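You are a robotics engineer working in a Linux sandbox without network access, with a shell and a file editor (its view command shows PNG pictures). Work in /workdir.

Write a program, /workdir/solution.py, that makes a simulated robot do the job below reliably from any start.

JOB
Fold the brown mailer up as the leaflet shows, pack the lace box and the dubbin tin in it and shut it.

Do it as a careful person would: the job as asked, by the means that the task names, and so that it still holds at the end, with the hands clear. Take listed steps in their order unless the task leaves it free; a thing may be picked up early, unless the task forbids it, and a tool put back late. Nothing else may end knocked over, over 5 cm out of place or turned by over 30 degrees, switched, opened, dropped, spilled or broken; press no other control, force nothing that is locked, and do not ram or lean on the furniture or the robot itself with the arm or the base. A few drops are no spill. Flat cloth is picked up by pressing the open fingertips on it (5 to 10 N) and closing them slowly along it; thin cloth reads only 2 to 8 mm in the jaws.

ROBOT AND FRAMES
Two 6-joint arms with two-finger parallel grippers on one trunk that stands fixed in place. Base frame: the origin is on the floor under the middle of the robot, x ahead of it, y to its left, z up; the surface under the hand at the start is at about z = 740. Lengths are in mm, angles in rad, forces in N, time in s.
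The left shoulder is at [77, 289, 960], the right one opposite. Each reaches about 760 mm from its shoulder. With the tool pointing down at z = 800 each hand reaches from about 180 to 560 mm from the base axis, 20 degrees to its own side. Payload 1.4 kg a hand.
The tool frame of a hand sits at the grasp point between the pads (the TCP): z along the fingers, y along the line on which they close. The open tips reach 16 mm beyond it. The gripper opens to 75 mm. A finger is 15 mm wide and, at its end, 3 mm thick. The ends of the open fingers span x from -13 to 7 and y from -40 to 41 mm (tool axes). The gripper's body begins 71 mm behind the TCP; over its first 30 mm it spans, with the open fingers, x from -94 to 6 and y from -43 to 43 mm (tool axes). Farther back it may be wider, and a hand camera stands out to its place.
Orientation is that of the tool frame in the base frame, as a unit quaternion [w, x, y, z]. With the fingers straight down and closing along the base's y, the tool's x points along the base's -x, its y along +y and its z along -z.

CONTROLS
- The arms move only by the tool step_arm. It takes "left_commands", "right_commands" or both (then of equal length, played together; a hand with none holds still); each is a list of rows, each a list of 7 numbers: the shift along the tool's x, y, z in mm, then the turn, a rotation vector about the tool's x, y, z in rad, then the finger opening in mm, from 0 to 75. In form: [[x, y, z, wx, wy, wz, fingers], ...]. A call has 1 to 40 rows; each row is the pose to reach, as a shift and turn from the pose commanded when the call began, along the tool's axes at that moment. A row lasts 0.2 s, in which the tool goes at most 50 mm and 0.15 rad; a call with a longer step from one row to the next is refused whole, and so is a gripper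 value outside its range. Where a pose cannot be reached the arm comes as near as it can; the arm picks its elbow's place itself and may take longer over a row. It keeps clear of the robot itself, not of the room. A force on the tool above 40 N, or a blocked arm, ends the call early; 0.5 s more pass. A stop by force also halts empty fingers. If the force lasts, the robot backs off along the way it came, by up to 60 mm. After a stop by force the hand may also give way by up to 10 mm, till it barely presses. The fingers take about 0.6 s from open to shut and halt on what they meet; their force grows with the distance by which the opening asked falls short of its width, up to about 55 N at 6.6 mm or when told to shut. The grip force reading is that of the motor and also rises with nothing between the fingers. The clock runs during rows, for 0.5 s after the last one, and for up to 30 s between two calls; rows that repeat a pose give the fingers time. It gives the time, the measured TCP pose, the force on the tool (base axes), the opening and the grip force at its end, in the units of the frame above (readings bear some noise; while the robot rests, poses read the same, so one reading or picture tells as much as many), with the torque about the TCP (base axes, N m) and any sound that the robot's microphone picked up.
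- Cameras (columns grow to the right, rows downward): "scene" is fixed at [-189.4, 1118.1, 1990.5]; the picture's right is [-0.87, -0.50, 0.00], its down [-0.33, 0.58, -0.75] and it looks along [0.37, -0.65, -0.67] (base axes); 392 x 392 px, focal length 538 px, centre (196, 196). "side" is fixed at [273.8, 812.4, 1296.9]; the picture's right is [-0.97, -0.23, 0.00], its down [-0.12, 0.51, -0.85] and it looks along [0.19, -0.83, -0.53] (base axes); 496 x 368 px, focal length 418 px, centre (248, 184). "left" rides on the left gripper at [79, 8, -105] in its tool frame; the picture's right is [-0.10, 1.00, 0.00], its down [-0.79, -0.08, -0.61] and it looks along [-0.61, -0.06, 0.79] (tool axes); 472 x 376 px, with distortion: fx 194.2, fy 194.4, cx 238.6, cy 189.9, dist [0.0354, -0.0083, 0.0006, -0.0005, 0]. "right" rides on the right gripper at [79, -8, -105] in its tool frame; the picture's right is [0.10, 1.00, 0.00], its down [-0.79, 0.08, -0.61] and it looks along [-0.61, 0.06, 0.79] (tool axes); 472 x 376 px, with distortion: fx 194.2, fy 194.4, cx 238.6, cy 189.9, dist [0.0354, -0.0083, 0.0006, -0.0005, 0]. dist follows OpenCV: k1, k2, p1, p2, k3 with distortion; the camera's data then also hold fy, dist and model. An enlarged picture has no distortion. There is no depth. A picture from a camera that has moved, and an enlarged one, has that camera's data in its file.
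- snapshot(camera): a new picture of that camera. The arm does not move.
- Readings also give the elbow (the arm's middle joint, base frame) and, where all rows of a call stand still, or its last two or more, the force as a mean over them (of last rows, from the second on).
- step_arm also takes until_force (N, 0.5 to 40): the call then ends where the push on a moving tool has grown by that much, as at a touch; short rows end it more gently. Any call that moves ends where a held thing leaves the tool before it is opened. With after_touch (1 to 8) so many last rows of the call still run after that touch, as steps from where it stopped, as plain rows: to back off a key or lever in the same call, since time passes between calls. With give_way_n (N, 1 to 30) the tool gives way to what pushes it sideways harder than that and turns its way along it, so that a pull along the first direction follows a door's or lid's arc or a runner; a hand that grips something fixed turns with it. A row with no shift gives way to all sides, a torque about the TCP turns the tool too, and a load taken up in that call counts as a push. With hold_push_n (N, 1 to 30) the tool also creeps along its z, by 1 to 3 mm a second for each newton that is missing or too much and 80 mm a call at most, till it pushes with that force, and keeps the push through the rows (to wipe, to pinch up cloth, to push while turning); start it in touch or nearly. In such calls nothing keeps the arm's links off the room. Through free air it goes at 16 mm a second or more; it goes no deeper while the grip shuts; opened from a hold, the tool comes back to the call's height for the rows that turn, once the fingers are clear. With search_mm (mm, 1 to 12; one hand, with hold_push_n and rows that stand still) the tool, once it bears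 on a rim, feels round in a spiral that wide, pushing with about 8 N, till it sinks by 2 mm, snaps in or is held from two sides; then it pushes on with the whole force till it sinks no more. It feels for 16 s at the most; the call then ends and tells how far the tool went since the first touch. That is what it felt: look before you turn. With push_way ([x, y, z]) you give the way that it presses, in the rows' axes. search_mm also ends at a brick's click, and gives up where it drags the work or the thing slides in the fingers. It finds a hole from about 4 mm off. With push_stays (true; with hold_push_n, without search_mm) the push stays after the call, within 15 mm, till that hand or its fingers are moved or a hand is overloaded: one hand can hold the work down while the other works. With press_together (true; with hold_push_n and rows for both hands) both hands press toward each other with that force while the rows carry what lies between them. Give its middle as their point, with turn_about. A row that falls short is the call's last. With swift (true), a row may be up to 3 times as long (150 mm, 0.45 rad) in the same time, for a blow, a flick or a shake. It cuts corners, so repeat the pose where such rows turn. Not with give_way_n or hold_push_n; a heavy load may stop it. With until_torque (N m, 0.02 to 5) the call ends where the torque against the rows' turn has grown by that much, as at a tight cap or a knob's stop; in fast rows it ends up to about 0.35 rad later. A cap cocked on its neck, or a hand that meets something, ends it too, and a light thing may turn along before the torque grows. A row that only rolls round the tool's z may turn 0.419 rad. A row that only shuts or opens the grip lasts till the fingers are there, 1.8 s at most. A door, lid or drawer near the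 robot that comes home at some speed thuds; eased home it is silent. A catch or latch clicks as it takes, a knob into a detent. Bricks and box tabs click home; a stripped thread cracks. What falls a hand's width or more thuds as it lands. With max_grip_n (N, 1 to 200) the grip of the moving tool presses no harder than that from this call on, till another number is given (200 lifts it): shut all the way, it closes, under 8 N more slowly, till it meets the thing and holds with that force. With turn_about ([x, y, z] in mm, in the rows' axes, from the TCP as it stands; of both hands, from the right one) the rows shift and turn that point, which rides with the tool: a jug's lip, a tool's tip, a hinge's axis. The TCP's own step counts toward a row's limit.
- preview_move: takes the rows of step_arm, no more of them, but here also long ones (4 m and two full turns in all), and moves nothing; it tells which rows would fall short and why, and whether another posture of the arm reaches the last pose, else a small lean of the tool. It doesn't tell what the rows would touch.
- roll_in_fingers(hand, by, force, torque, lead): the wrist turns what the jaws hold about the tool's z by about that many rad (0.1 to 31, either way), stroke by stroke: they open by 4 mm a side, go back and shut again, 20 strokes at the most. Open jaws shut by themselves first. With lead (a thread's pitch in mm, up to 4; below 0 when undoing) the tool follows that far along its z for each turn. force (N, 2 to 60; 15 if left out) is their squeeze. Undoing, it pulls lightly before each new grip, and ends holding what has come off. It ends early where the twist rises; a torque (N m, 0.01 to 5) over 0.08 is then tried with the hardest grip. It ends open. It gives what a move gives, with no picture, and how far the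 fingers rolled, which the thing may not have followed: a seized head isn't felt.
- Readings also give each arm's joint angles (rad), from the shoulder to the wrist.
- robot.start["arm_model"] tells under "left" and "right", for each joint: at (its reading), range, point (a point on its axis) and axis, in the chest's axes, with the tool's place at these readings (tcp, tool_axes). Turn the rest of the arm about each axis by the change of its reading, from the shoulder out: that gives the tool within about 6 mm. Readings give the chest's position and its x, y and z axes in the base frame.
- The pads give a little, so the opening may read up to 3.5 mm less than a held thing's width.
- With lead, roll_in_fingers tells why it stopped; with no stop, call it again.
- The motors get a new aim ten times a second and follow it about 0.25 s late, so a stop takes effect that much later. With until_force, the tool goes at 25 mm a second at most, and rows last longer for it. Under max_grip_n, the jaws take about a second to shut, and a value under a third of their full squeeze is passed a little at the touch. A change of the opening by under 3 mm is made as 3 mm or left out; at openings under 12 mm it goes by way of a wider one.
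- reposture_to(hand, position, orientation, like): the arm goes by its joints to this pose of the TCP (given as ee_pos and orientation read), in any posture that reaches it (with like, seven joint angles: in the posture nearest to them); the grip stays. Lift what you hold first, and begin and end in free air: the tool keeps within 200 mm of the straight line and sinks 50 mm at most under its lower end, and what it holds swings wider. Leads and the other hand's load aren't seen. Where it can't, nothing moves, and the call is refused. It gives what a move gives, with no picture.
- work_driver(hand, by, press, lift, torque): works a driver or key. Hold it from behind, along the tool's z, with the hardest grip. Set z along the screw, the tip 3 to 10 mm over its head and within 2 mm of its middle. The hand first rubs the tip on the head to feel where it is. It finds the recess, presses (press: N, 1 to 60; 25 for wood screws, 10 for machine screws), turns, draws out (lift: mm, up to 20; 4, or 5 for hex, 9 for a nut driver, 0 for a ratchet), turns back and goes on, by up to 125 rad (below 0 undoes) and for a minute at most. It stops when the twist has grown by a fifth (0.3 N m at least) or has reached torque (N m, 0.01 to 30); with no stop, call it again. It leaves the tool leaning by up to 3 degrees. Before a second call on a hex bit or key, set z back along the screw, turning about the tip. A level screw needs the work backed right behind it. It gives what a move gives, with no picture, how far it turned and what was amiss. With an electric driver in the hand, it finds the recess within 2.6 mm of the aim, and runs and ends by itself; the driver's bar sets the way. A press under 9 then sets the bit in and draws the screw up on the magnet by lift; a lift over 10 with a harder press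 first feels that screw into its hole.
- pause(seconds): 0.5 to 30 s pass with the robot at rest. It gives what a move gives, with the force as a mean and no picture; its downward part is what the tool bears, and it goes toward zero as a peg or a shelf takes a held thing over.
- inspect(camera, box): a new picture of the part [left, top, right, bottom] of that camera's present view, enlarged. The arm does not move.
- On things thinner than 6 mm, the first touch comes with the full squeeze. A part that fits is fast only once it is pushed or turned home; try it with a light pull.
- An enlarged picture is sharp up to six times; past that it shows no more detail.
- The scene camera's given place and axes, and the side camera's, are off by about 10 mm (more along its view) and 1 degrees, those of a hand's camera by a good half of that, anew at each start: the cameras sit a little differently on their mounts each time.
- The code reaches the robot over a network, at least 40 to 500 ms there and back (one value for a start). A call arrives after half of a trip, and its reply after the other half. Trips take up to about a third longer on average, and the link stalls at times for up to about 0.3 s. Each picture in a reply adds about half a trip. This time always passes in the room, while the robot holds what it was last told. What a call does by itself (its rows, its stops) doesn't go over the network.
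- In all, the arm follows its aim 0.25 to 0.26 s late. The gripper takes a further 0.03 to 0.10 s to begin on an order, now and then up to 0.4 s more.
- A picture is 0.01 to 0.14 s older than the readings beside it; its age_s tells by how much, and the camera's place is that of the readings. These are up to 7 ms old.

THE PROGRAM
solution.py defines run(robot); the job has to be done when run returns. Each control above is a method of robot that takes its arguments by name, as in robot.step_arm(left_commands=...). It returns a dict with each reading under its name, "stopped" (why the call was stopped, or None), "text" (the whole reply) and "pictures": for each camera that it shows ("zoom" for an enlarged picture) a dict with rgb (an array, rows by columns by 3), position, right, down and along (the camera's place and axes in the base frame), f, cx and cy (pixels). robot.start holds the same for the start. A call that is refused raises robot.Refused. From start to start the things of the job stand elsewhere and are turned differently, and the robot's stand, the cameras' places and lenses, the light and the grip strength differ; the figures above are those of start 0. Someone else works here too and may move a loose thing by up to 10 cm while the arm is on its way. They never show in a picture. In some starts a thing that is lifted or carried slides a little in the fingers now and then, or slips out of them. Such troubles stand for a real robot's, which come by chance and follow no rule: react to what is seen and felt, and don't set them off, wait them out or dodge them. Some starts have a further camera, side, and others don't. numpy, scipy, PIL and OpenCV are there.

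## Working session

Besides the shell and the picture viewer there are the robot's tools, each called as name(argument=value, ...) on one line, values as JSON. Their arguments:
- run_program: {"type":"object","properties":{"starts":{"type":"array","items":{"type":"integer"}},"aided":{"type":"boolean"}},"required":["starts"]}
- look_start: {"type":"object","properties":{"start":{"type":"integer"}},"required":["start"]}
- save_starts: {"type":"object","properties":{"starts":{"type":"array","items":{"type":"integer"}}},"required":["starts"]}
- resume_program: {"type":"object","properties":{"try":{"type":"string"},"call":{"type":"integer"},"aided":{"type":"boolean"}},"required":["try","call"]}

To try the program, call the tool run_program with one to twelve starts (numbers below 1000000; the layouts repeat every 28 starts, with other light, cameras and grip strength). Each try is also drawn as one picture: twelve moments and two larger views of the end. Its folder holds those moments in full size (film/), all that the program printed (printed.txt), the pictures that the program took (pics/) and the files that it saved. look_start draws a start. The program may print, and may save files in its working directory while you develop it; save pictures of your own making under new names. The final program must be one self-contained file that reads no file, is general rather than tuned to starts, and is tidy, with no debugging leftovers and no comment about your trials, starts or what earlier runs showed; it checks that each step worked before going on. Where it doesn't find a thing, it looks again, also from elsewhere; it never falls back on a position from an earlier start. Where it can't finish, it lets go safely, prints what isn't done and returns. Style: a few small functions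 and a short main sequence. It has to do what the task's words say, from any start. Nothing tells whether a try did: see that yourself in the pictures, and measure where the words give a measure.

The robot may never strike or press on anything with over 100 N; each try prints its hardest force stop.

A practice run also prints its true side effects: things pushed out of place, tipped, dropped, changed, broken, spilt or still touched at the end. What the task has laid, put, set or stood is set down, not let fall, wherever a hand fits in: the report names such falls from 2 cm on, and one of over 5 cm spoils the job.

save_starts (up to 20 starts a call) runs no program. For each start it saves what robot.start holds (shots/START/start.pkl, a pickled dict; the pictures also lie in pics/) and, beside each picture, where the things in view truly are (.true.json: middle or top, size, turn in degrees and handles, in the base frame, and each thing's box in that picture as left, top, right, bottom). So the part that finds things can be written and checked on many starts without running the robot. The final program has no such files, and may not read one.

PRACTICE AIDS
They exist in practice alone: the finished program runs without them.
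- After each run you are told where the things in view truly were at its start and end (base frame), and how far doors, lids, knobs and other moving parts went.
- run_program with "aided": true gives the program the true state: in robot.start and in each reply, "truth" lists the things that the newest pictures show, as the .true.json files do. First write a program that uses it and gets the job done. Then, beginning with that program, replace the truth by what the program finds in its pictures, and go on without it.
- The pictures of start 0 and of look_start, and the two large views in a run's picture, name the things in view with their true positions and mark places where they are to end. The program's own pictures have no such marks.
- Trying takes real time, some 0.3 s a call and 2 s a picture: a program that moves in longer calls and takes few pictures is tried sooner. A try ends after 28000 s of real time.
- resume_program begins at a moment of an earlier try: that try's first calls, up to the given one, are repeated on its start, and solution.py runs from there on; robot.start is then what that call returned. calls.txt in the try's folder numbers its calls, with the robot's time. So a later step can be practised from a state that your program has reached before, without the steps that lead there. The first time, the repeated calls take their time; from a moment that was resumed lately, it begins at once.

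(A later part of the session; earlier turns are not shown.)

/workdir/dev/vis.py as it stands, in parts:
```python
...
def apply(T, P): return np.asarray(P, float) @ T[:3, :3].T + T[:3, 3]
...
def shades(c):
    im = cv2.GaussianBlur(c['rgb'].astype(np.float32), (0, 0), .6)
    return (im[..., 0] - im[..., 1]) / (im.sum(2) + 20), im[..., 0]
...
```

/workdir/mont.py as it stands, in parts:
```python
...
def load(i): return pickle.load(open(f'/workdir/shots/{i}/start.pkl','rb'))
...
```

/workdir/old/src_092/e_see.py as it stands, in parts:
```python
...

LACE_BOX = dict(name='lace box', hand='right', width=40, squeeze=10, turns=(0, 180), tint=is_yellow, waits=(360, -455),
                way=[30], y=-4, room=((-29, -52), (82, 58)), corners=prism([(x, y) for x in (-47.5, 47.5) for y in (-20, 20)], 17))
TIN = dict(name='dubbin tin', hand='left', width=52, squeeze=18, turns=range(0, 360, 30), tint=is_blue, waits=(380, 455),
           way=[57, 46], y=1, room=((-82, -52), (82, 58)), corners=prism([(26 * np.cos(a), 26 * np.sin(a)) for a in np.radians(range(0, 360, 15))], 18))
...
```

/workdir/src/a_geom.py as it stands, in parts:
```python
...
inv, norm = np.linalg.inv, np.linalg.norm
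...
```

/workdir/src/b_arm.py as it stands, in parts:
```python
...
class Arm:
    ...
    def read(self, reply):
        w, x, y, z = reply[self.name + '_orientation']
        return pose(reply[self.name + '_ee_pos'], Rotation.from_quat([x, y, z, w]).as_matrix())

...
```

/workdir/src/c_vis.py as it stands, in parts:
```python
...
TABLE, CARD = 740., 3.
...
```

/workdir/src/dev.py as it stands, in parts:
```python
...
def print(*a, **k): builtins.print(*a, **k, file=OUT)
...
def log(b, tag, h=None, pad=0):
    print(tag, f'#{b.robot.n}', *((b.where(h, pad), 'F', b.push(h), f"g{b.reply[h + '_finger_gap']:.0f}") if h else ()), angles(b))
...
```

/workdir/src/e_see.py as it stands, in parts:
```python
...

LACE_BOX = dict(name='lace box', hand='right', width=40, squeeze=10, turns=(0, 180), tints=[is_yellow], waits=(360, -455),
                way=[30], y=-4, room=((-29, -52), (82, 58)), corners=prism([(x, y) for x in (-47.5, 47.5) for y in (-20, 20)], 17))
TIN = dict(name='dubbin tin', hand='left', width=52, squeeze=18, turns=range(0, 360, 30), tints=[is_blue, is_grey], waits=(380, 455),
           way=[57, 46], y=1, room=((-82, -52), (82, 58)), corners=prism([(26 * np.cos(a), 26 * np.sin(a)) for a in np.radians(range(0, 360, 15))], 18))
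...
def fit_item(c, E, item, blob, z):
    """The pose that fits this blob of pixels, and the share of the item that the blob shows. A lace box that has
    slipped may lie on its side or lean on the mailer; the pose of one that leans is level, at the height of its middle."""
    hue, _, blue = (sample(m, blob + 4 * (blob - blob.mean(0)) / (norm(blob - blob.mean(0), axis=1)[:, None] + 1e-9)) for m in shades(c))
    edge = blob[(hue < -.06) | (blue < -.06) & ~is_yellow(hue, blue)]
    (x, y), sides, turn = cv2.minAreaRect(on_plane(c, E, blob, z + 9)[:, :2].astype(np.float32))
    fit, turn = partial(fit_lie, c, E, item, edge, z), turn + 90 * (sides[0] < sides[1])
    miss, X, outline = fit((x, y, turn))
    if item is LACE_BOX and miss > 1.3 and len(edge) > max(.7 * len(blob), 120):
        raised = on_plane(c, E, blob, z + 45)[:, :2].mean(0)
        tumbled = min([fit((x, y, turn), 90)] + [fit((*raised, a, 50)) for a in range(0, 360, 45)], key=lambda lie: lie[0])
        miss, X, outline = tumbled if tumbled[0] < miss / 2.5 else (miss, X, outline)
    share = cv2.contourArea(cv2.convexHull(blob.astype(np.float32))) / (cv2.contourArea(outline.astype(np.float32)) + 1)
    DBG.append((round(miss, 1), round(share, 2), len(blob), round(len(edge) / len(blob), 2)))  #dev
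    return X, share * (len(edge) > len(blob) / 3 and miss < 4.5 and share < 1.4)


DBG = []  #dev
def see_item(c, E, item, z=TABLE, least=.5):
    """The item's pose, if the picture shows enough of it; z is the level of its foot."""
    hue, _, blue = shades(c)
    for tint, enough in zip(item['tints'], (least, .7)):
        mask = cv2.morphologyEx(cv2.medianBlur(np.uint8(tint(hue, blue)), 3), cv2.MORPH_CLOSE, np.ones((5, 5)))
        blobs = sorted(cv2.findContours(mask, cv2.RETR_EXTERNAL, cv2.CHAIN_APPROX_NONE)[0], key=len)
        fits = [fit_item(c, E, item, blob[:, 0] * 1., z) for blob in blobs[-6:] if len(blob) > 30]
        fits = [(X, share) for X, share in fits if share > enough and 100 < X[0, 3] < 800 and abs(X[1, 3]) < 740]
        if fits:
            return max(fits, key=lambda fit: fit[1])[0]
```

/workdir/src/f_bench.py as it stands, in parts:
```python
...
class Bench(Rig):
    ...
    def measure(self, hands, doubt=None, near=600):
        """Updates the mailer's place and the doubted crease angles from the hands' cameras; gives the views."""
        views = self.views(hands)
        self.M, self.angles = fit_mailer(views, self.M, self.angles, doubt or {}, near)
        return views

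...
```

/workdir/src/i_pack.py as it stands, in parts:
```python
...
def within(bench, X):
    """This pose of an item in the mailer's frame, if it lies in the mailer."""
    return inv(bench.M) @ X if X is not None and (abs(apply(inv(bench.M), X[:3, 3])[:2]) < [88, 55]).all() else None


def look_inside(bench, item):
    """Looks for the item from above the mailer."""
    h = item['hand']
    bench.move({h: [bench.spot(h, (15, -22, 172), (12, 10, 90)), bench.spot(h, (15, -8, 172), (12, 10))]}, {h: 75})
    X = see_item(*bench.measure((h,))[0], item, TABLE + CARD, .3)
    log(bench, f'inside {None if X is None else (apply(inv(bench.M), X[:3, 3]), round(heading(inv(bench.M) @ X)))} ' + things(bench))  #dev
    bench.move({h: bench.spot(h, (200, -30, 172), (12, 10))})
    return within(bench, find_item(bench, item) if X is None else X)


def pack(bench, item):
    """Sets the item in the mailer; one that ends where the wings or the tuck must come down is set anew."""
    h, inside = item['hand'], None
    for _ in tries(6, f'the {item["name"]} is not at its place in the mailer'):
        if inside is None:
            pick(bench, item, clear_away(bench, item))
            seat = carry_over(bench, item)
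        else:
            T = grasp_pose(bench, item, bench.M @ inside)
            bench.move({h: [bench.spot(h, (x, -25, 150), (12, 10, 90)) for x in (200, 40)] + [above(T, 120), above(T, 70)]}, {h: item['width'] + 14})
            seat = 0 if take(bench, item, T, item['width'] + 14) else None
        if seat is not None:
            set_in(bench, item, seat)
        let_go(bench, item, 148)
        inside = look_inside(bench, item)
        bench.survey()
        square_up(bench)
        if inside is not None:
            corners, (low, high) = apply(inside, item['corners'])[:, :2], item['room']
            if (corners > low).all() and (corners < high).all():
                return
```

```bash
cd /workdir && cat src/f_bench.py src/w_main.py src/x_res.py fin.sh b.sh; cat t13.py
```

```text
# ---------------------------------------------------------------- working on the mailer

class Bench(Rig):
    """The arms and the mailer. Places are measured from the middle of the mailer's floor, along those of its axes
    that point most nearly to the moving hand's own side (x) and away from the robot (y)."""

    def __init__(self, robot):
        super().__init__(robot)
        self.M, self.angles, self.series, self.seen = on_table([400, 50, 0]), {}, [], []
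        self.near = self.far = None

    @property
    def frame(self):
        return self.M @ pose(R=rz(-90 - 90 * round(heading(self.M) / 90)))

    @property
    def lid_hand(self):
        """The hand on whose side the lid lies."""
        return 'left' if abs(heading(self.M)) < 90 else 'right'

    def spot(self, h, p, tilt, force=(0, 0, 0), pad=0.):
        """The pose that puts the fingertips, or the pad this far outward of their middle, at p, pressing with this force."""
        point = np.array([0, pad * SIDE[h], 0])
        T = self.frame @ hand(h, p, *tilt) @ pose(-point)
        return self.arms[h].pressing(T, self.frame[:3, :3] @ (np.array(force) * [-SIDE[h], 1, 1]), point)

    def where(self, h, pad=0.):
        return apply(inv(self.frame) @ self.at(h), (0, pad * SIDE[h], 0)) * [-SIDE[h], 1, 1]

    def push(self, h):
        """The force with which the hand pushes."""
        return self.force(h) @ self.frame[:3, :3] * [SIDE[h], -1, -1]

    def travel(self, poses, gaps=None):
        """Swings the hands through free air."""
        self.move({h: self.arms[h].swing(self.arms[h].target(), T) for h, T in poses.items()}, gaps, step=45, turn=.14)
        for h in poses:
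            if self.arms[h].adrift and max(map(norm, map(self.force, SIDE))) < 10:
                self.resettle(h)

    def rise(self, heights):
        """Ceases to press before lifting, so that the hand drags nothing along."""
        self.move({h: [self.at(h), above(self.at(h), up)] for h, up in heights.items()}, step=20)

    def hold(self, h, p, tilt, newtons, height=50, brace=0):
        """Comes down on the card and pins it to the table."""
        p = np.array([*p, 0.][:3])
        self.travel({h: self.spot(h, p + [0, 0, height], tilt)}, {h: 0})
        self.move({h: self.spot(h, p + [0, 0, 12], tilt)}, step=20)
        for n in np.arange(0, newtons + 10, 3.):
            self.move({h: self.spot(h, p + [0, 0, 3], tilt, (-brace * n / newtons, 0, -n))}, step=4)
            if -self.push(h)[2] > newtons - 2:
                break
        if -self.push(h)[2] < newtons / 3:
            raise Failed('the mailer could not be pinned to the table')

    def lead(self, h, stages, near=3., most=12):
        """Leads the hand through stages (pose, gap), making up for the lag of the soft arm, unless it meets a firm stop."""
        lag = np.zeros(3)
        for T, gap in stages:
            for _ in range(3):
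                self.move({h: pose(lag) @ T}, {h: gap}, step=8, turn=.08)
                miss = (T - self.at(h))[:3, 3]
                if norm(self.push(h)) > most:
                    return False
                if norm(miss) < near:
                    break
                lag = np.clip(lag + .7 * miss, -14, 14)
            log(self, f'lead lag{lag}', h)  #dev
        return True

    def views(self, cameras):
        return [(c, self.eye(c)) for c in map(self.look, cameras)]

    def measure(self, hands, doubt=None, near=600):
        """Updates the mailer's place and the doubted crease angles from the hands' cameras; gives the views."""
        views = self.views(hands)
        self.M, self.angles = fit_mailer(views, self.M, self.angles, doubt or {}, near)
        return views

    def locate(self, doubt=None):
        """Measures the mailer with both cameras, also if it has shifted; tells whether it is about where and as it was."""
        self.seen, before = self.views(SIDE), self.M
        self.M, self.angles = fit_mailer(self.seen, relocate(self.seen, self.M, self.angles), self.angles, doubt or {})
        log(self, f'  survey {self.M[:2, 3]} {heading(self.M):.1f} {[(k, round(self.angles[k])) for k in doubt or {}]} {likeness(self.seen, self.M, self.angles)[1]:.2f}')  #dev
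        return norm((self.M - before)[:2, 3]) < 30 and likeness(self.seen, self.M, self.angles)[1] < .25

    def survey(self, doubt=None, out=200):
        """Takes both hands to the sides and measures the mailer from there, anew if it has shifted."""
        for _ in tries(4, 'the mailer is not to be seen in the shape that it should have by now'):
            self.travel({h: self.spot(h, (out, -30, 130), (15,)) for h in SIDE})
            if self.locate(doubt):
                return

    def match(self, angles):
        """How well the last survey agrees with these crease angles."""
        return likeness(self.seen, self.M, {**self.angles, **dict(angles)})[0]

    def shows(self, name, *rivals):
        """Whether the last survey shows this panel at its supposed angle rather than at any of the rival ones."""
        scores = [self.match({name: angle}) for angle in (self.angles[name], *rivals)]
        print('   shows', name, np.array(scores[1:]) - scores[0])  #dev
        return scores[0] + 100 > max(scores)


def drag(bench, h, at, start, goal, newtons, height=45):
    """Slides a thing under one fingertip; at(place, height, force) gives the fingertip's poses."""
    line = np.linspace(start, goal, int(norm(goal - start) / 10) + 2)
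    force = np.array([*(goal - start) / norm(goal - start) * .4, -1]) * newtons
    bench.travel({h: at(start, height)}, {h: 0})
    bench.move({h: [at(start, up) for up in (20, 6)] + [at(start, 0, force * [0, 0, k]) for k in (.1, .5, 1)] + [at(p, 0, force) for p in line] +
                [at(goal, 0, force * k) for k in (1, .6, .2)] + [at(goal, up) for up in (15, height)]}, step=40)


def pin(bench, h, p, up=0., force=(0, 0, 0)):
    """The leaning fingertip over the place p of the table, turned so that the hand stays in reach."""
    swing = SIDE[h] * np.clip((p[0] - 380) * .3, -45, 30)
    return bench.arms[h].pressing(on_table([*p[:2], swing - 90]) @ hand(h, (0, 0, up), 40), np.array(force))


def slide(bench, shift):
    start = apply(bench.M, (0, 20, 0))[:2]
    h = 'left' if start[1] + shift[1] / 2 > 0 else 'right'
    bench.travel({h: pin(bench, h, start, 45), OTHER[h]: aside(OTHER[h])})
    drag(bench, h, partial(pin, bench, h), start, start + shift, 10)
    bench.M = pose((*shift, 0)) @ bench.M


def best_stroke(M, turn, near, far):
    """The hand and the arc along which it can turn the blank the farthest by pushing one of its edges."""
    best = (0, 0)
    for p, n in zip(*rim(OUTLINE, 8)):
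        lever, start = np.sign(turn) * np.cross(n, p)[2], p + 12 * n
        if lever > 90 and cv2.pointPolygonTest(OUTLINE.astype(np.float32), tuple(start[:2]), True) < -11:
            arc = np.array([rz(a) @ M[:3, :3] @ start for a in np.linspace(0, turn + np.sign(turn) * 750 / lever, int(abs(turn) / 3) + 4)])
            x, y, _ = (arc + M[:3, 3]).T
            for h, s in SIDE.items():
                fine = (x > max(190, near + 12)) & (x < min(563, far - 60)) & (np.hypot(x - 60, y - 300 * s) < 560)
                count = np.cumprod(fine & (s * arc[:, 1] > np.interp(abs(arc[:, 0]), (60, 130, 190), (100, 70, 30)))).sum()
                if (count, lever) > best[:2]:
                    best = count, lever, h, arc[:count] + M[:3, 3]
    return best[2:]


def swivel(bench, turn):
    """Turns the flat blank about one fingertip, which pins its middle, by pushing an edge with the other."""
    h, arc = best_stroke(bench.M, turn, bench.near, bench.far)
    o, middle = OTHER[h], bench.M[:3, 3]

    def at(p, up, force=(0, 0, 0)):
        T = on_table([*p[:2], -90]) @ hand(h, (0, 0, up), 8, np.interp(p[0], (190, 260, 400, 550), (-28, -10, 0, 30)), 35)
        return bench.arms[h].pressing(T, np.array(force))

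    pull = np.gradient(arc, axis=0)
    pull = 3 * pull / norm(pull, axis=1)[:, None] - [0, 0, 3]
    pushes = [at(arc[0], up) for up in (25, 10, 2, -3)] + [at(p, -3, f) for p, f in zip(arc[[0, *range(len(arc))]], [(0, 0, -3), *pull])]
    pins = [pin(bench, o, middle, up) for up in (20, 6)] + [pin(bench, o, middle, 0, (0, 0, -n)) for n in np.minimum(7, 1 + 3 * np.arange(len(pushes) - 2))]
    bench.travel({h: at(arc[0], 50), o: pin(bench, o, middle, 40)}, {h: 0, o: 0})
    bench.move({h: pushes + [at(arc[-1], up) for up in (-3, -3, 10, 50)], o: pins + [pins[-1]] + [pin(bench, o, middle, up) for up in (0, 15, 50)]}, step=45)


def lookout(bench, h, out=150):
    """A pose beside the mailer from which the hand's camera sees it."""
    x, y = np.clip(bench.M[:2, 3], [340, -60], [420, 120])
    return on_table([x, y, -90]) @ hand(h, (out, -30, 130), 15)


def find_blank(bench):
    """Finds the flat blank with the hands' cameras; failing that, from farther off and with the scene camera too."""
    for out, cameras in ((150, SIDE), (280, [*SIDE, 'scene'])):
        bench.travel({h: lookout(bench, h, out) for h in SIDE})
        views = bench.views(cameras)
        M, share = search_blank(views)
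        print(f'   blank {share:.2f}', M[:2, 3], heading(M))  #dev
        if share > .45:
            bench.M = fit_mailer(views[:2], M, {}, {})[0] if bench.series else M
            return
    raise Failed('the flat mailer is not to be seen')


VIEWS = [((110, -40, 130), 0, 0, 0), ((60, 10, 90), 35, 0, 0), ((30, -30, 90), 45, 0, 70), ((60, -20, 110), 10, 25, 100),
         ((40, -60, 100), 0, 35, 40), ((90, 0, 80), 20, -15, 20), ((110, 20, 90), 20, 0, -50), ((20, 0, 70), 25, -5, 40)]


def aside(h):
    return pose((320, SIDE[h] * 380, 920), DOWN)


def sight_blank(bench, h):
    """Views of the flat blank from several sides."""
    arm, views = bench.arms[h], []
    middle = on_table([*np.clip(bench.M[:2, 3], [370, -60], [430, 110]), -90])
    for T in (middle @ hand(h, *view) for view in VIEWS):
        if arm.solve(T)[1] > .08:
            bench.move({h: arm.swing(arm.target(), T)}, step=40, rest=2)
            c = bench.look(h)
            E = bench.eye(c)
            M = search_blank([(c, E)], heading(bench.M) + np.arange(-8, 9, 4))[0]
            fit = (M is not None and fit_outline(c, inv(E) @ M)) or fit_outline(c, inv(E) @ bench.M)
            views += [(c, *fit)] if fit else []
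    bench.travel({h: aside(h)})
    return views


def take_bearings(bench):
    """Calibrates the arms and their cameras on the flat blank, and sees how much room the table has."""
    for _ in tries(3, 'the cameras could not be calibrated on the flat mailer'):
        bench.travel({h: aside(h) for h in SIDE}, {h: 75 for h in SIDE})
        left, right = sight_blank(bench, 'left'), sight_blank(bench, 'right')
        if min(len(left), len(right)) >= 3:
            M, misses = calibrate(bench, bench.series + [left + right])
            print('   bearings', len(left), len(right), M[:2, 3], heading(M), misses)  #dev
            if np.mean(misses < 2.5) > .75:
                bench.series.append([view for view, miss in zip(left + right, misses) if miss < 2.5])
                bench.M = M if misses.max() < 2.5 else calibrate(bench, bench.series)[0]
                bench.near, bench.far = free_stretch([(c, bench.eye(c)) for views in bench.series for c, _, _ in views])
                return
        find_blank(bench)


def lay_out(bench):
    """Brings the flat blank between the hands with its lid to one side, keeping it off the leaflet."""
    s = SIDE[bench.lid_hand]
    for _ in tries(16, 'the flat mailer would not slide into place'):
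        turn = wrap(90 - 90 * s - heading(bench.M))
        extent = max((OUTLINE @ rz(heading(bench.M) + a)[0, :2]).max() for a in np.linspace(0, turn, 20))
        shift = [np.clip(bench.far - 18 - extent, 280 if abs(turn) > 20 else 332, 370), -40 * s] - bench.M[:2, 3]
        log(bench, f'lay {shift} {turn:.0f} far {bench.far} near {bench.near}')  #dev
        if norm(shift) > (14 if abs(turn) < 5 else 40) or shift[0] < -15:
            slide(bench, shift)
        elif abs(turn) >= 5:
            swivel(bench, turn)
        else:
            return
        find_blank(bench)


def polar(hinge, r, angle, under=0., y=0.):
    """The point of a flap that is r from its hinge (x, z) and so far under it, and the way in which the flap rises."""
    s, c = np.sin(np.radians(angle)), np.cos(np.radians(angle))
    return np.array([hinge[0] + r * c + under * s, y, hinge[1] + r * s - under * c]), np.array([-s, 0, c])


def prise(bench, h, hinge, edge, y, lean, push, fade):
    """The pad of the outer finger pushes a flap's edge toward its hinge and carries it up, till it slips off.
    The push lessens on the way, to nothing at the angle fade."""
    def at(p, force=(0, 0, 0)):
        return bench.spot(h, p, (lean,), force, 37.5)

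    def arc(angle):
        p, up = polar((hinge, low), edge - hinge, angle, y=y)
        return at(p, up * min(4, angle / 4) + np.array([-up[2], 0, up[0]]) * push * (1 - angle / fade))

    bench.travel({h: at((edge + 9, y, 45))}, {h: 75})
    bench.move({h: [at((edge + 9, y, z)) for z in (20, 8, 3, -1, -3)]})
    for z in (-6, -8, -10, -12):
        bench.move({h: at((edge + 9, y, z))}, step=2, rest=1)
        if bench.push(h)[2] < -3:
            break
    low = bench.where(h, 37.5)[2]
    bench.move({h: [at((edge, y, low), (-4, 0, -3)), at((edge, y, low), (-push, 0, -3))]}, step=5)
    log(bench, f'  low {z} {low:.1f}', h, 37.5)  #dev
    for first in (0, 18, 36):
        bench.move({h: [arc(first + angle) for angle in (6, 12, 18)]}, step=3.5)
        p = bench.where(h, 37.5)
        print('   arc', first + 18, p, bench.push(h))  #dev
        if np.hypot(p[0] - hinge, p[2] - low) < edge - hinge - 12:
            break
    bench.move({h: [at(p + [2, 0, 0]), at((edge + 12, y, p[2] + 5)), at((edge + 20, y, 70))]}, step=15)


def raise_flap(bench, h, name, hinge, edge, y, fade=150):
    """Creases a flap that lies flat, until the fingertips fit under it."""
    for k in tries(10, f'the {name} flap would not come off the table'):
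        bench.travel({h: bench.spot(h, (edge - 25, -10, 85), (40, 20))}, {h: 0})
        bench.angles[name] = 8 * (k > 0)
        bench.measure((h,), {name: 11} if k else {}, 260)
        if bench.angles[name] > (10.5 if k == 1 else 8):
            return
        prise(bench, h, hinge, edge, y, *((8, 24, fade) if k % 2 == 0 else (30, 14, 150)))


# ---------------------------------------------------------------- the job

def make_room(bench):
    """laying the flat mailer out"""
    find_blank(bench)
    take_bearings(bench)
    for item in (LACE_BOX, TIN):
        clear_away(bench, item)
    find_blank(bench)
    lay_out(bench)
    take_bearings(bench)


def raise_front_and_back(bench):
    """raising the front and back walls"""
    h = bench.lid_hand
    for _ in tries(4, 'the back wall does not stay up'):
        if bench.angles.get('back', 0) < 15:
            crease_ends(bench, h, OTHER[h])
        if fold_back(bench, h):
            bench.angles.update({'back': 80, 'lid': -30, 'left back ear': -28, 'right back ear': -28})
        bench.survey({'back': 15, 'lid': 15, 'front': 6}, 260)
        if bench.angles['back'] > 62 and bench.angles['lid'] < -10:
            break
    for _ in tries(4, 'the front wall does not stay up'):
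        if fold_front(bench, OTHER[h]):
            bench.angles.update({'front': 90, 'left front ear': -38, 'right front ear': -38})
        bench.measure(SIDE, {'front': 20, 'back': 6, 'lid': 6})
        if bench.angles['front'] > 70:
            break
        bench.rise({h: 140})


def turn_ears_in(bench):
    """turning the ears in"""
    for h in SIDE:
        ears = [h + ' front ear', h + ' back ear']
        for _ in tries(3, f'the {h} ears do not stay in'):
            with pinned(bench, OTHER[h]):
                fold_ears(bench, h)
            bench.angles.update(dict.fromkeys(ears, 88))
            bench.survey({'front': 6, 'back': 6, 'lid': 6})
            if all(bench.shows(ear, -30, 0, 30) for ear in ears):
                break


SIDE_SHAPES = {'flat': (0, 0, 8), 'raised': (48, 3, 12), 'curled': (50, 40, 65), 'rolled': (90, 90, 90)}


def lock_sides(bench):
    """rolling and locking the side walls"""
    for h in ('right', 'left'):
        parts, before, shape = [f'{h} {part}' for part in ('outer', 'top', 'inner')], bench.clicks, 'flat'
        for k in tries(5, f'the {h} wall does not lock'):
            with pinned(bench, OTHER[h]):
                if shape == 'flat':
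                    raise_flap(bench, h, h + ' inner', 165, 229, -16, 80)
                if k > 0 or h == 'right':
                    square_walls(bench, h)
                (raise_side if shape in ('flat', 'raised') else catch_side)(bench, h)
                roll_side(bench, h)
                log(bench, f'side {bench.clicks - before} clicks', h)  #dev
            bench.angles.update(zip(parts, SIDE_SHAPES['rolled']), front=90, back=89, lid=OPEN)
            bench.survey({'lid': 6})
            shape = max(SIDE_SHAPES, key=lambda name: bench.match(zip(parts, SIDE_SHAPES[name])))
            print('   shape', shape, [bench.match(zip(parts, v)) for v in SIDE_SHAPES.values()])  #dev
            bench.angles.update(zip(parts, SIDE_SHAPES[shape]))
            if bench.clicks >= before + 2 and shape == 'rolled':
                break


def crease_lid(bench):
    """folding the lid's wings and tuck"""
    for h, name, crease, rest, rivals in (('left', 'left wing', crease_wing, 92, (0, 10, 45)), ('right', 'right wing', crease_wing, 92, (0, 10, 45)),
                                          ('right', 'tuck', crease_tuck, 57, (10, 25, 35))):
        for _ in tries(4, f'the {name} does not stay folded'):
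            with pinned(bench, OTHER[h], (15, -2), 10, 0):
                creased = crease(bench, h)
            bench.angles[name] = rest
            bench.survey({'lid': 6, 'tuck': 6})
            if bench.shows(name, *rivals) and creased:
                break


def pack_lace_box(bench):
    """packing the lace box"""
    pack(bench, LACE_BOX)


def pack_tin(bench):
    """packing the dubbin tin"""
    pack(bench, TIN)


def shut(bench):
    """shutting the lid"""
    for _ in tries(5, 'the lid does not stay shut'):
        if bench.angles['lid'] < 13:
            square_wings(bench)
            bench.survey({'lid': 6})
        pin_wall(bench, 'left')
        if 35 < bench.angles['lid'] < 70:
            raise_lid(bench, 'right')
        if bench.angles['lid'] >= 70 or lower_lid(bench, 'right'):
            tuck_in(bench, 'right')
            bench.angles.update(lid=70, tuck=80)
        else:
            push_back(bench, 'right')
        bench.move({'left': [bench.spot('left', p, (50, 5)) for p in ((95, -5, 63), (110, -5, 110))]})
        bench.survey({'lid': 25, 'tuck': 11})
        if bench.angles['lid'] > 84:
            return


STEPS = [make_room, raise_front_and_back, turn_ears_in, lock_sides, crease_lid, pack_lace_box, pack_tin, shut]


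def stand_clear(bench):
    """Sets down what a hand still carries, lets go and lifts both hands off the work."""
    for h, arm in bench.arms.items():
        with suppress(Failed, bench.robot.Refused):
            if arm.gap == 0 and bench.gap(h) > 12:
                bench.move({h: above(bench.at(h), TABLE - bench.at(h)[2, 3])}, step=5, until_force=8)
            bench.move({h: bench.at(h)}, {h: min(bench.gap(h) + 14, 75)}, rest=3, max_grip_n=200)
            bench.rise({h: max(TABLE + 130 - bench.at(h)[2, 3], 20)})


def run(robot):
    bench = Bench(robot)
    for k, step in enumerate(STEPS):
        try:
            step(bench)
        except Exception as trouble:
            stand_clear(bench)
            print(f'Stopped: {trouble}. Not done: {", ".join(left.__doc__ for left in STEPS[k:])}.')
            return
    print('The mailer is folded, packed and shut.')
def rest(k):
    def go(b):
        for step in STEPS[k:]:
            print('==', step.__name__, b.robot.n); step(b)
    return go
def lose(b):
    global carry_over
    import json
    todo = json.load(open('/workdir/cache/todo.json')); case = todo.pop(0); json.dump(todo, open('/workdir/cache/todo.json', 'w'))
    print('lose', case); real = carry_over
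    def fake(b, item):
        if item['name'] not in case: return real(b, item)
        h = item['hand']; x, z = case.pop(item['name'])
        b.move({h: b.arms[h].glide(over_box(b, item, 260, 13)) + [over_box(b, item, 215, 85), over_box(b, item, x, 85), over_box(b, item, x, z)]}, step=20, rest=1)
        b.move({}, {h: item['width'] + 5}, rest=3); PEEK[0] = 160; note(b, 'lost ' + things(b)); PEEK[0] = 0
    carry_over = fake
    try: pack_lace_box(b); pack_tin(b)
    except Failed as e: print('FAILED', e)
    PEEK[0] = 160; note(b, 'end')
CASES = [('087_start201', 540, lose)]
def main(robot, G):
    best = []
    for run, n, fn in CASES:
        d = pickle.load(open(f'/workdir/runs/{run}/log.pkl', 'rb'))
        r = [e['r'] for e in d['log'] if e['n'] <= n and 'left_ee_pos' in e['r']][-1]
        best.append((abs(r['time'] - robot.start.get('time', 0)), run, n, fn)); del d
    _, run, n, fn = min(best, key=lambda v: v[0])
    b, M = resume(robot, G, run, n); print('case', run, n, [round(v[0]) for v in best])
    fn(b); print('END', things(b))
#!/bin/bash
cd /workdir; python3 - <<'P'
import glob, re
s = '\n\n\n'.join(open(f).read().strip('\n') for f in sorted(glob.glob('src/[a-w]_*.py')))
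s = '\n'.join(l for l in s.split('\n') if not l.endswith('#dev')) + '\n'
open('solution.py', 'w').write(s)
P
python3 -m py_compile solution.py; grep -nE '\b(log|note|things)\(|#dev|open\(' solution.py; grep -c 'print(' solution.py; python3 -m pyflakes solution.py 2>/dev/null; wc solution.py
#!/bin/bash
cd /workdir; cat src/[a-w]_*.py src/dev.py $(for a in "$@"; do echo src/$a.py; done) > solution.py; python3 -m py_compile solution.py
import sys, glob, pickle, time
for f in sorted(glob.glob('src/[a-w]_*.py')): exec(compile(open(f).read(), f, 'exec'))
P=pickle.load(open('cache/pics.pkl','rb'))
for item in [(LACE_BOX,TIN)[int(sys.argv[1])]]:
  errs=[];bad=[];up=[];tm=[]
  for name,n,c,E,T,M,ang in P:
    if n<40: continue
    c=dict(c); c['rgb']=c['rgb'].astype(np.float32); t=T[item['name']]
    z=TABLE if not t else t['centre'][2]-8.5; t0=time.process_time()
    X=see_item(c,E,item,z,.5); tm.append(time.process_time()-t0)
    if X is None: continue
    e=norm(X[:2,3]-t['centre'][:2]) if t else 999
    if X[2,3]>z+1: up.append((name,n,round(X[2,3]-z),t['tilt']))
    if e>70: bad.append((name,n,X[:2,3].round().tolist()))
    else: errs.append(e)
  print(item['name'],len(errs),np.percentile(errs,[50,90]).round(1),len(bad),bad[:14],'up',up,max(tm))
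```

```bash
cd /workdir && python3 - <<'P'
import re
p='src/e_see.py'; s=open(p).read()
s=s.replace("tints=[is_yellow]","tint=is_yellow").replace("tints=[is_blue, is_grey]","tint=is_blue")
s=s.replace("    DBG.append((round(miss, 1), round(share, 2), len(blob), round(len(edge) / len(blob), 2)))  #dev\n","")
i=s.index("DBG = []  #dev")
s=s[:i]+'''def see_item(c, E, item, z=TABLE, least=.5):
    """The item's pose, if the picture shows enough of it; z is the level of its foot."""
    hue, _, blue = shades(c)
    mask = cv2.morphologyEx(cv2.medianBlur(np.uint8(item['tint'](hue, blue)), 3), cv2.MORPH_CLOSE, np.ones((5, 5)))
    blobs = sorted(cv2.findContours(mask, cv2.RETR_EXTERNAL, cv2.CHAIN_APPROX_NONE)[0], key=len)
    fits = [fit_item(c, E, item, blob[:, 0] * 1., z) for blob in blobs[-6:] if len(blob) > 30]
    fits = [(X, share) for X, share in fits if share > least and 100 < X[0, 3] < 800 and abs(X[1, 3]) < 740]
    return max(fits, key=lambda fit: fit[1])[0] if fits else None
'''
open(p,'w').write(s)
p='src/i_pack.py'; s=open(p).read()
s=s.replace('''    X = see_item(*bench.measure((h,))[0], item, TABLE + CARD, .3)
    log(''','''    view = bench.measure((h,))[0]
    X = see_item(*view, item, TABLE + CARD, .3)
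    if X is None and item is TIN:
        upturned = see_item(*view, {**TIN, 'tint': is_grey}, TABLE + CARD, .7)
        X = None if within(bench, upturned) is None else upturned
    log(''')
s=s.replace("        if inside is not None:\n            corners,","        if inside is not None and inside[2, 3] < 5:\n            corners,")
s=s.replace('"""Sets the item in the mailer; one that ends where the wings or the tuck must come down is set anew."""','"""Sets the item in the mailer; one that leans, or lies where the wings or the tuck must come down, is set anew."""')
open(p,'w').write(s)
P
diff old/src_092/e_see.py src/e_see.py; diff old/src_092/i_pack.py src/i_pack.py; grep -n "CARD =\|TABLE =\|def on_table" -A2 src/*.py | head -20
cat > t18.py <<'P'
import sys, glob, pickle, time
for f in sorted(glob.glob('src/[a-w]_*.py')): exec(compile(open(f).read(), f, 'exec'))
P=pickle.load(open('cache/pics.pkl','rb'))
k=0
for name,n,c,E,T,M,ang in P:
    if n<300: continue
    c=dict(c); c['rgb']=c['rgb'].astype(np.float32); k+=1
    X=see_item(c,E,{**TIN,'tint':is_grey},TABLE+CARD,.7)
    if X is None: continue
    p=apply(inv(M),X[:3,3])
    print(name,n,p.round(), 'WITHIN' if (abs(p[:2])<[88,55]).all() else '', apply(inv(M),E[:3,3]).round())
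print(k)
P
timeout 550 python3 t18.py
```

```text
135a136,140
> def is_grey(hue, blue):
>     """The tin's bare underside."""
>     return cv2.morphologyEx(np.uint8(abs(hue + .015) < .04), cv2.MORPH_OPEN, np.ones((5, 5)))
> 
> 
150,152c155,161
< def fit_item(c, E, item, blob, z):
<     """The pose in which the item's outline fits this blob of pixels, and how well: the share of that outline's
<     area that the blob fills, much lessened if the two differ in shape."""
---
> def fit_lie(c, E, item, edge, z, first, roll=0):
>     """Fits the item's outline to edge pixels, from a first guess (x, y, turn and, if it leans, slope).
>     Gives how far the outline misses them, the item's pose and the outline."""
>     def corners(x):
>         P = (item['corners'] - item['corners'].mean(0)) @ (rz(x[2]) @ ry(sum(x[3:])) @ rx(roll)).T
>         return P + (*x[:2], z - P[:, 2].min())
> 
154c163
<         u = pixels(c, apply(inv(E) @ pose((*x[:2], z), rz(x[2])), item['corners']))
---
>         u = pixels(c, apply(inv(E), corners(x)))
162a172,179
>     fit = least_squares(misses, first, loss='cauchy', max_nfev=30)
>     up = abs(ry(sum(fit.x[3:]))[2, 0]) * item['corners'][:, 0].max()
>     return abs(fit.fun).mean(), pose((*fit.x[:2], z + up), rz(0 if item is TIN else fit.x[2])), outline(fit.x)
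> 
> 
> def fit_item(c, E, item, blob, z):
>     """The pose that fits this blob of pixels, and the share of the item that the blob shows. A lace box that has
>     slipped may lie on its side or lean on the mailer; the pose of one that leans is level, at the height of its middle."""
166,170c183,190
<     first = np.array([x, y, turn + 90 * (sides[0] < sides[1])])
<     fit = least_squares(misses, first, loss='cauchy', max_nfev=30)
<     share = cv2.contourArea(cv2.convexHull(blob.astype(np.float32))) / (cv2.contourArea(outline(fit.x).astype(np.float32)) + 1)
<     sound = len(edge) > len(blob) / 3 and np.median(abs(fit.fun)) < 3 and share < 1.4
<     return pose((*fit.x[:2], z), rz(0 if item is TIN else fit.x[2])), share if sound else min(share, 1) / 4
---
>     fit, turn = partial(fit_lie, c, E, item, edge, z), turn + 90 * (sides[0] < sides[1])
>     miss, X, outline = fit((x, y, turn))
>     if item is LACE_BOX and miss > 1.3 and len(edge) > max(.7 * len(blob), 120):
>         raised = on_plane(c, E, blob, z + 45)[:, :2].mean(0)
>         tumbled = min([fit((x, y, turn), 90)] + [fit((*raised, a, 50)) for a in range(0, 360, 45)], key=lambda lie: lie[0])
>         miss, X, outline = tumbled if tumbled[0] < miss / 2.5 else (miss, X, outline)
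>     share = cv2.contourArea(cv2.convexHull(blob.astype(np.float32))) / (cv2.contourArea(outline.astype(np.float32)) + 1)
>     return X, share * (len(edge) > len(blob) / 3 and miss < 4.5 and share < 1.4)
176,178c196,198
<     mask = cv2.medianBlur(np.uint8(item['tint'](hue, blue)), 3)
<     blobs = cv2.findContours(cv2.morphologyEx(mask, cv2.MORPH_CLOSE, np.ones((5, 5))), cv2.RETR_EXTERNAL, cv2.CHAIN_APPROX_NONE)[0]
<     fits = [fit_item(c, E, item, blob[:, 0] * 1., z) for blob in sorted(blobs, key=len)[-6:] if len(blob) > 30]
---
>     mask = cv2.morphologyEx(cv2.medianBlur(np.uint8(item['tint'](hue, blue)), 3), cv2.MORPH_CLOSE, np.ones((5, 5)))
>     blobs = sorted(cv2.findContours(mask, cv2.RETR_EXTERNAL, cv2.CHAIN_APPROX_NONE)[0], key=len)
>     fits = [fit_item(c, E, item, blob[:, 0] * 1., z) for blob in blobs[-6:] if len(blob) > 30]
181,182d200
< 
< 
140c140,144
<     X = see_item(*bench.measure((h,))[0], item, TABLE + CARD, .12)
---
>     view = bench.measure((h,))[0]
>     X = see_item(*view, item, TABLE + CARD, .3)
>     if X is None and item is TIN:
>         upturned = see_item(*view, {**TIN, 'tint': is_grey}, TABLE + CARD, .7)
>         X = None if within(bench, upturned) is None else upturned
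147c151
<     """Sets the item in the mailer; one that ends where the wings or the tuck must come down is set anew."""
---
>     """Sets the item in the mailer; one that leans, or lies where the wings or the tuck must come down, is set anew."""
163c167
<         if inside is not None:
---
>         if inside is not None and inside[2, 3] < 5:
src/c_vis.py:3:TABLE, CARD = 740., 3.
src/c_vis.py-4-HALF = np.array([
src/c_vis.py-5-    (0, -111), (7, -113.5), (10.5, -121.7), (95, -121.7), (95, -120), (125, -118), (150, -103.5), (150, -66), (146, -62),
--
src/c_vis.py:134:def on_table(x):
src/c_vis.py-135-    """The mailer's frame from its place and heading: x to its right, y to its back, z up from the top of its floor."""
src/c_vis.py-136-    return pose((x[0], x[1], TABLE + CARD), rz(x[2]))
087_start170 453 [ 120. -142.    0.]  [-238. -112.  246.]
087_start170 481 [ 119. -143.    0.]  [-241. -111.  246.]
087_start170 541 [-133.  402.    0.]  [304.  -9. 200.]
087_start172 382 [349. 226.   0.]  [-264. -122.  136.]
087_start207 302 [ 115. -144.    0.]  [-235. -115.  246.]
087_start207 440 [ 114. -143.    0.]  [-236. -115.  246.]
087_start207 489 [ 123. -149.    0.]  [-236. -114.  246.]
087_start207 508 [ 116. -149.    0.]  [-237. -115.  245.]
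087_start207 526 [ 113. -150.    0.]  [-236. -115.  245.]
087_start212 304 [-352.  211.    0.]  [ 265. -135.  148.]
328
```

```bash
cd /workdir && echo '[{"lace box":[125,85],"dubbin tin":[120,85]},{"lace box":[75,85],"dubbin tin":[85,85]}]' > cache/todo.json && ./b.sh x_res; cp -r src old/src_096
```

```text
(no output)
```

resume_program(try="087_start201", call=540, aided=true)

```text
start 201: the program ran to its end; ended at 1139 s after 105 calls; force stops 0; side effects: dubbin tin was dropped, not set down; dubbin tin was let fall 6 cm into its place; picture: runs/096_start201/film.png
truly, at the start (base frame, mm): brown mailer middle [285.0, 86.0, 741.0], turned -88.0 degrees; lace box middle [510.0, -161.0, 748.0], turned -46.0 degrees; brown mailer inside top [289.0, 86.0, 743.0], turned -88.0 degrees; dubbin tin middle [515.0, 395.0, 749.0], turned 150.0 degrees; brown mailer left back ear middle [371.0, 209.0, 741.0], turned to 0.0 degrees (shut 90.0, open 0.0); brown mailer left inner wall middle [279.0, 285.0, 741.0], turned to 0.0 degrees (shut 90.0, open 0.0); brown mailer left wall top middle [280.0, 250.0, 741.0], turned to 0.0 degrees (shut 90.0, open 0.0); brown mailer left outer wall middle [281.0, 216.0, 741.0], turned to -0.0 degrees (shut 90.0, open 0.0); brown mailer left lid wing middle [462.0, 201.0, 741.0], turned to 0.0 degrees (shut 90.0, open 0.0); brown mailer left front ear middle [192.0, 204.0, 741.0], turned to -0.0 degrees (shut 90.0, open 0.0); brown mailer back wall middle [375.0, 88.0, 741.0], turned to -0.0 degrees (shut 90.0, open 0.0); brown mailer lid middle [464.0, 90.0, 741.0], turned to -0.0 degrees (shut 90.0, open 0.0); brown mailer front wall middle [194.0, 83.0, 741.0], turned to 0.0 degrees (shut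 90.0, open 0.0); brown mailer tuck flap middle [549.0, 93.0, 741.0], turned to -0.0 degrees (shut 90.0, open 0.0); brown mailer right inner wall middle [290.0, -113.0, 741.0], turned to 0.0 degrees (shut 90.0, open 0.0); brown mailer right back ear middle [377.0, -33.0, 741.0], turned to 0.0 degrees (shut 90.0, open 0.0)
truly, at the end (base frame, mm): brown mailer middle [394.0, -5.0, 741.0], turned -89.0 degrees; lace box middle [391.0, -35.0, 751.0], turned -89.0 degrees; brown mailer inside top [398.0, -5.0, 743.0], turned -89.0 degrees; dubbin tin middle [369.0, 205.0, 749.0], turned -60.0 degrees; brown mailer right wall top middle [396.0, -100.0, 804.0], turned to 94.4 degrees (shut 90.0, open 0.0); brown mailer right lid wing middle [462.0, -89.0, 867.0], turned to 93.9 degrees (shut 90.0, open 0.0); brown mailer right outer wall middle [396.0, -104.0, 773.0], turned to 89.6 degrees (shut 90.0, open 0.0); brown mailer right inner wall middle [396.0, -97.0, 773.0], turned to 84.9 degrees (shut 90.0, open 0.0); brown mailer right back ear middle [429.0, -100.0, 772.0], turned to 89.5 degrees (shut 90.0, open 0.0); brown mailer front wall middle [335.0, -6.0, 773.0], turned to 89.5 degrees (shut 90.0, open 0.0); brown mailer lid middle [481.0, -4.0, 855.0], turned to -26.9 degrees (shut 90.0, open 0.0); brown mailer tuck flap middle [493.0, -3.0, 930.0], turned to 57.3 degrees (shut 90.0, open 0.0); brown mailer back wall middle [454.0, -4.0, 773.0], turned to 89.3 degrees (shut 90.0, open 0.0); brown mailer left lid wing middle [459.0, 84.0, 867.0], turned to 86.7 degrees (shut 90.0, open 0.0); brown mailer left wall top middle [393.0, 90.0, 804.0], turned to 94.6 degrees (shut 90.0, open 0.0); brown mailer left inner wall middle [393.0, 86.0, 773.0], turned to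 84.7 degrees (shut 90.0, open 0.0)
truly, parts that move: brown mailer left back ear turns from 90 (shut) to 0 (open) degrees: 0 at the start, 0 to 89.5 on the way, 89.5 at the end; brown mailer left inner wall turns from 90 (shut) to 0 (open) degrees: 0 at the start, 0 to 84.7 on the way, 84.7 at the end; brown mailer left wall top turns from 90 (shut) to 0 (open) degrees: 0 at the start, 0 to 94.6 on the way, 94.6 at the end; brown mailer left outer wall turns from 90 (shut) to 0 (open) degrees: -0 at the start, -0 to 89.6 on the way, 89.6 at the end; brown mailer left lid wing turns from 90 (shut) to 0 (open) degrees: 0 at the start, 0 to 89.5 on the way, 86.7 at the end; brown mailer left front ear turns from 90 (shut) to 0 (open) degrees: -0 at the start, -0 to 89.5 on the way, 89.5 at the end; brown mailer back wall turns from 90 (shut) to 0 (open) degrees: -0 at the start, -0 to 89.3 on the way, 89.3 at the end; brown mailer lid turns from 90 (shut) to 0 (open) degrees: -0 at the start, -26.9 to -0 on the way, -26.9 at the end
FAILED the dubbin tin is not to be seen
end #645 M[394.0, -5.0, 741.0],-89.0,t0 bw=89 fw=90 l=-27 liw=85 llw=87 lwt=95 rbe=90 riw=85 rlw=94 row=90 rwt=94 tf=57
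END lac[391.0, -35.0, 751.0],-89.0,t180 inM[29.9 -3.5  8. ] dub[369.0, 205.0, 749.0],-60.0,t180 inM[-210.4  -21.3    6. ]
```

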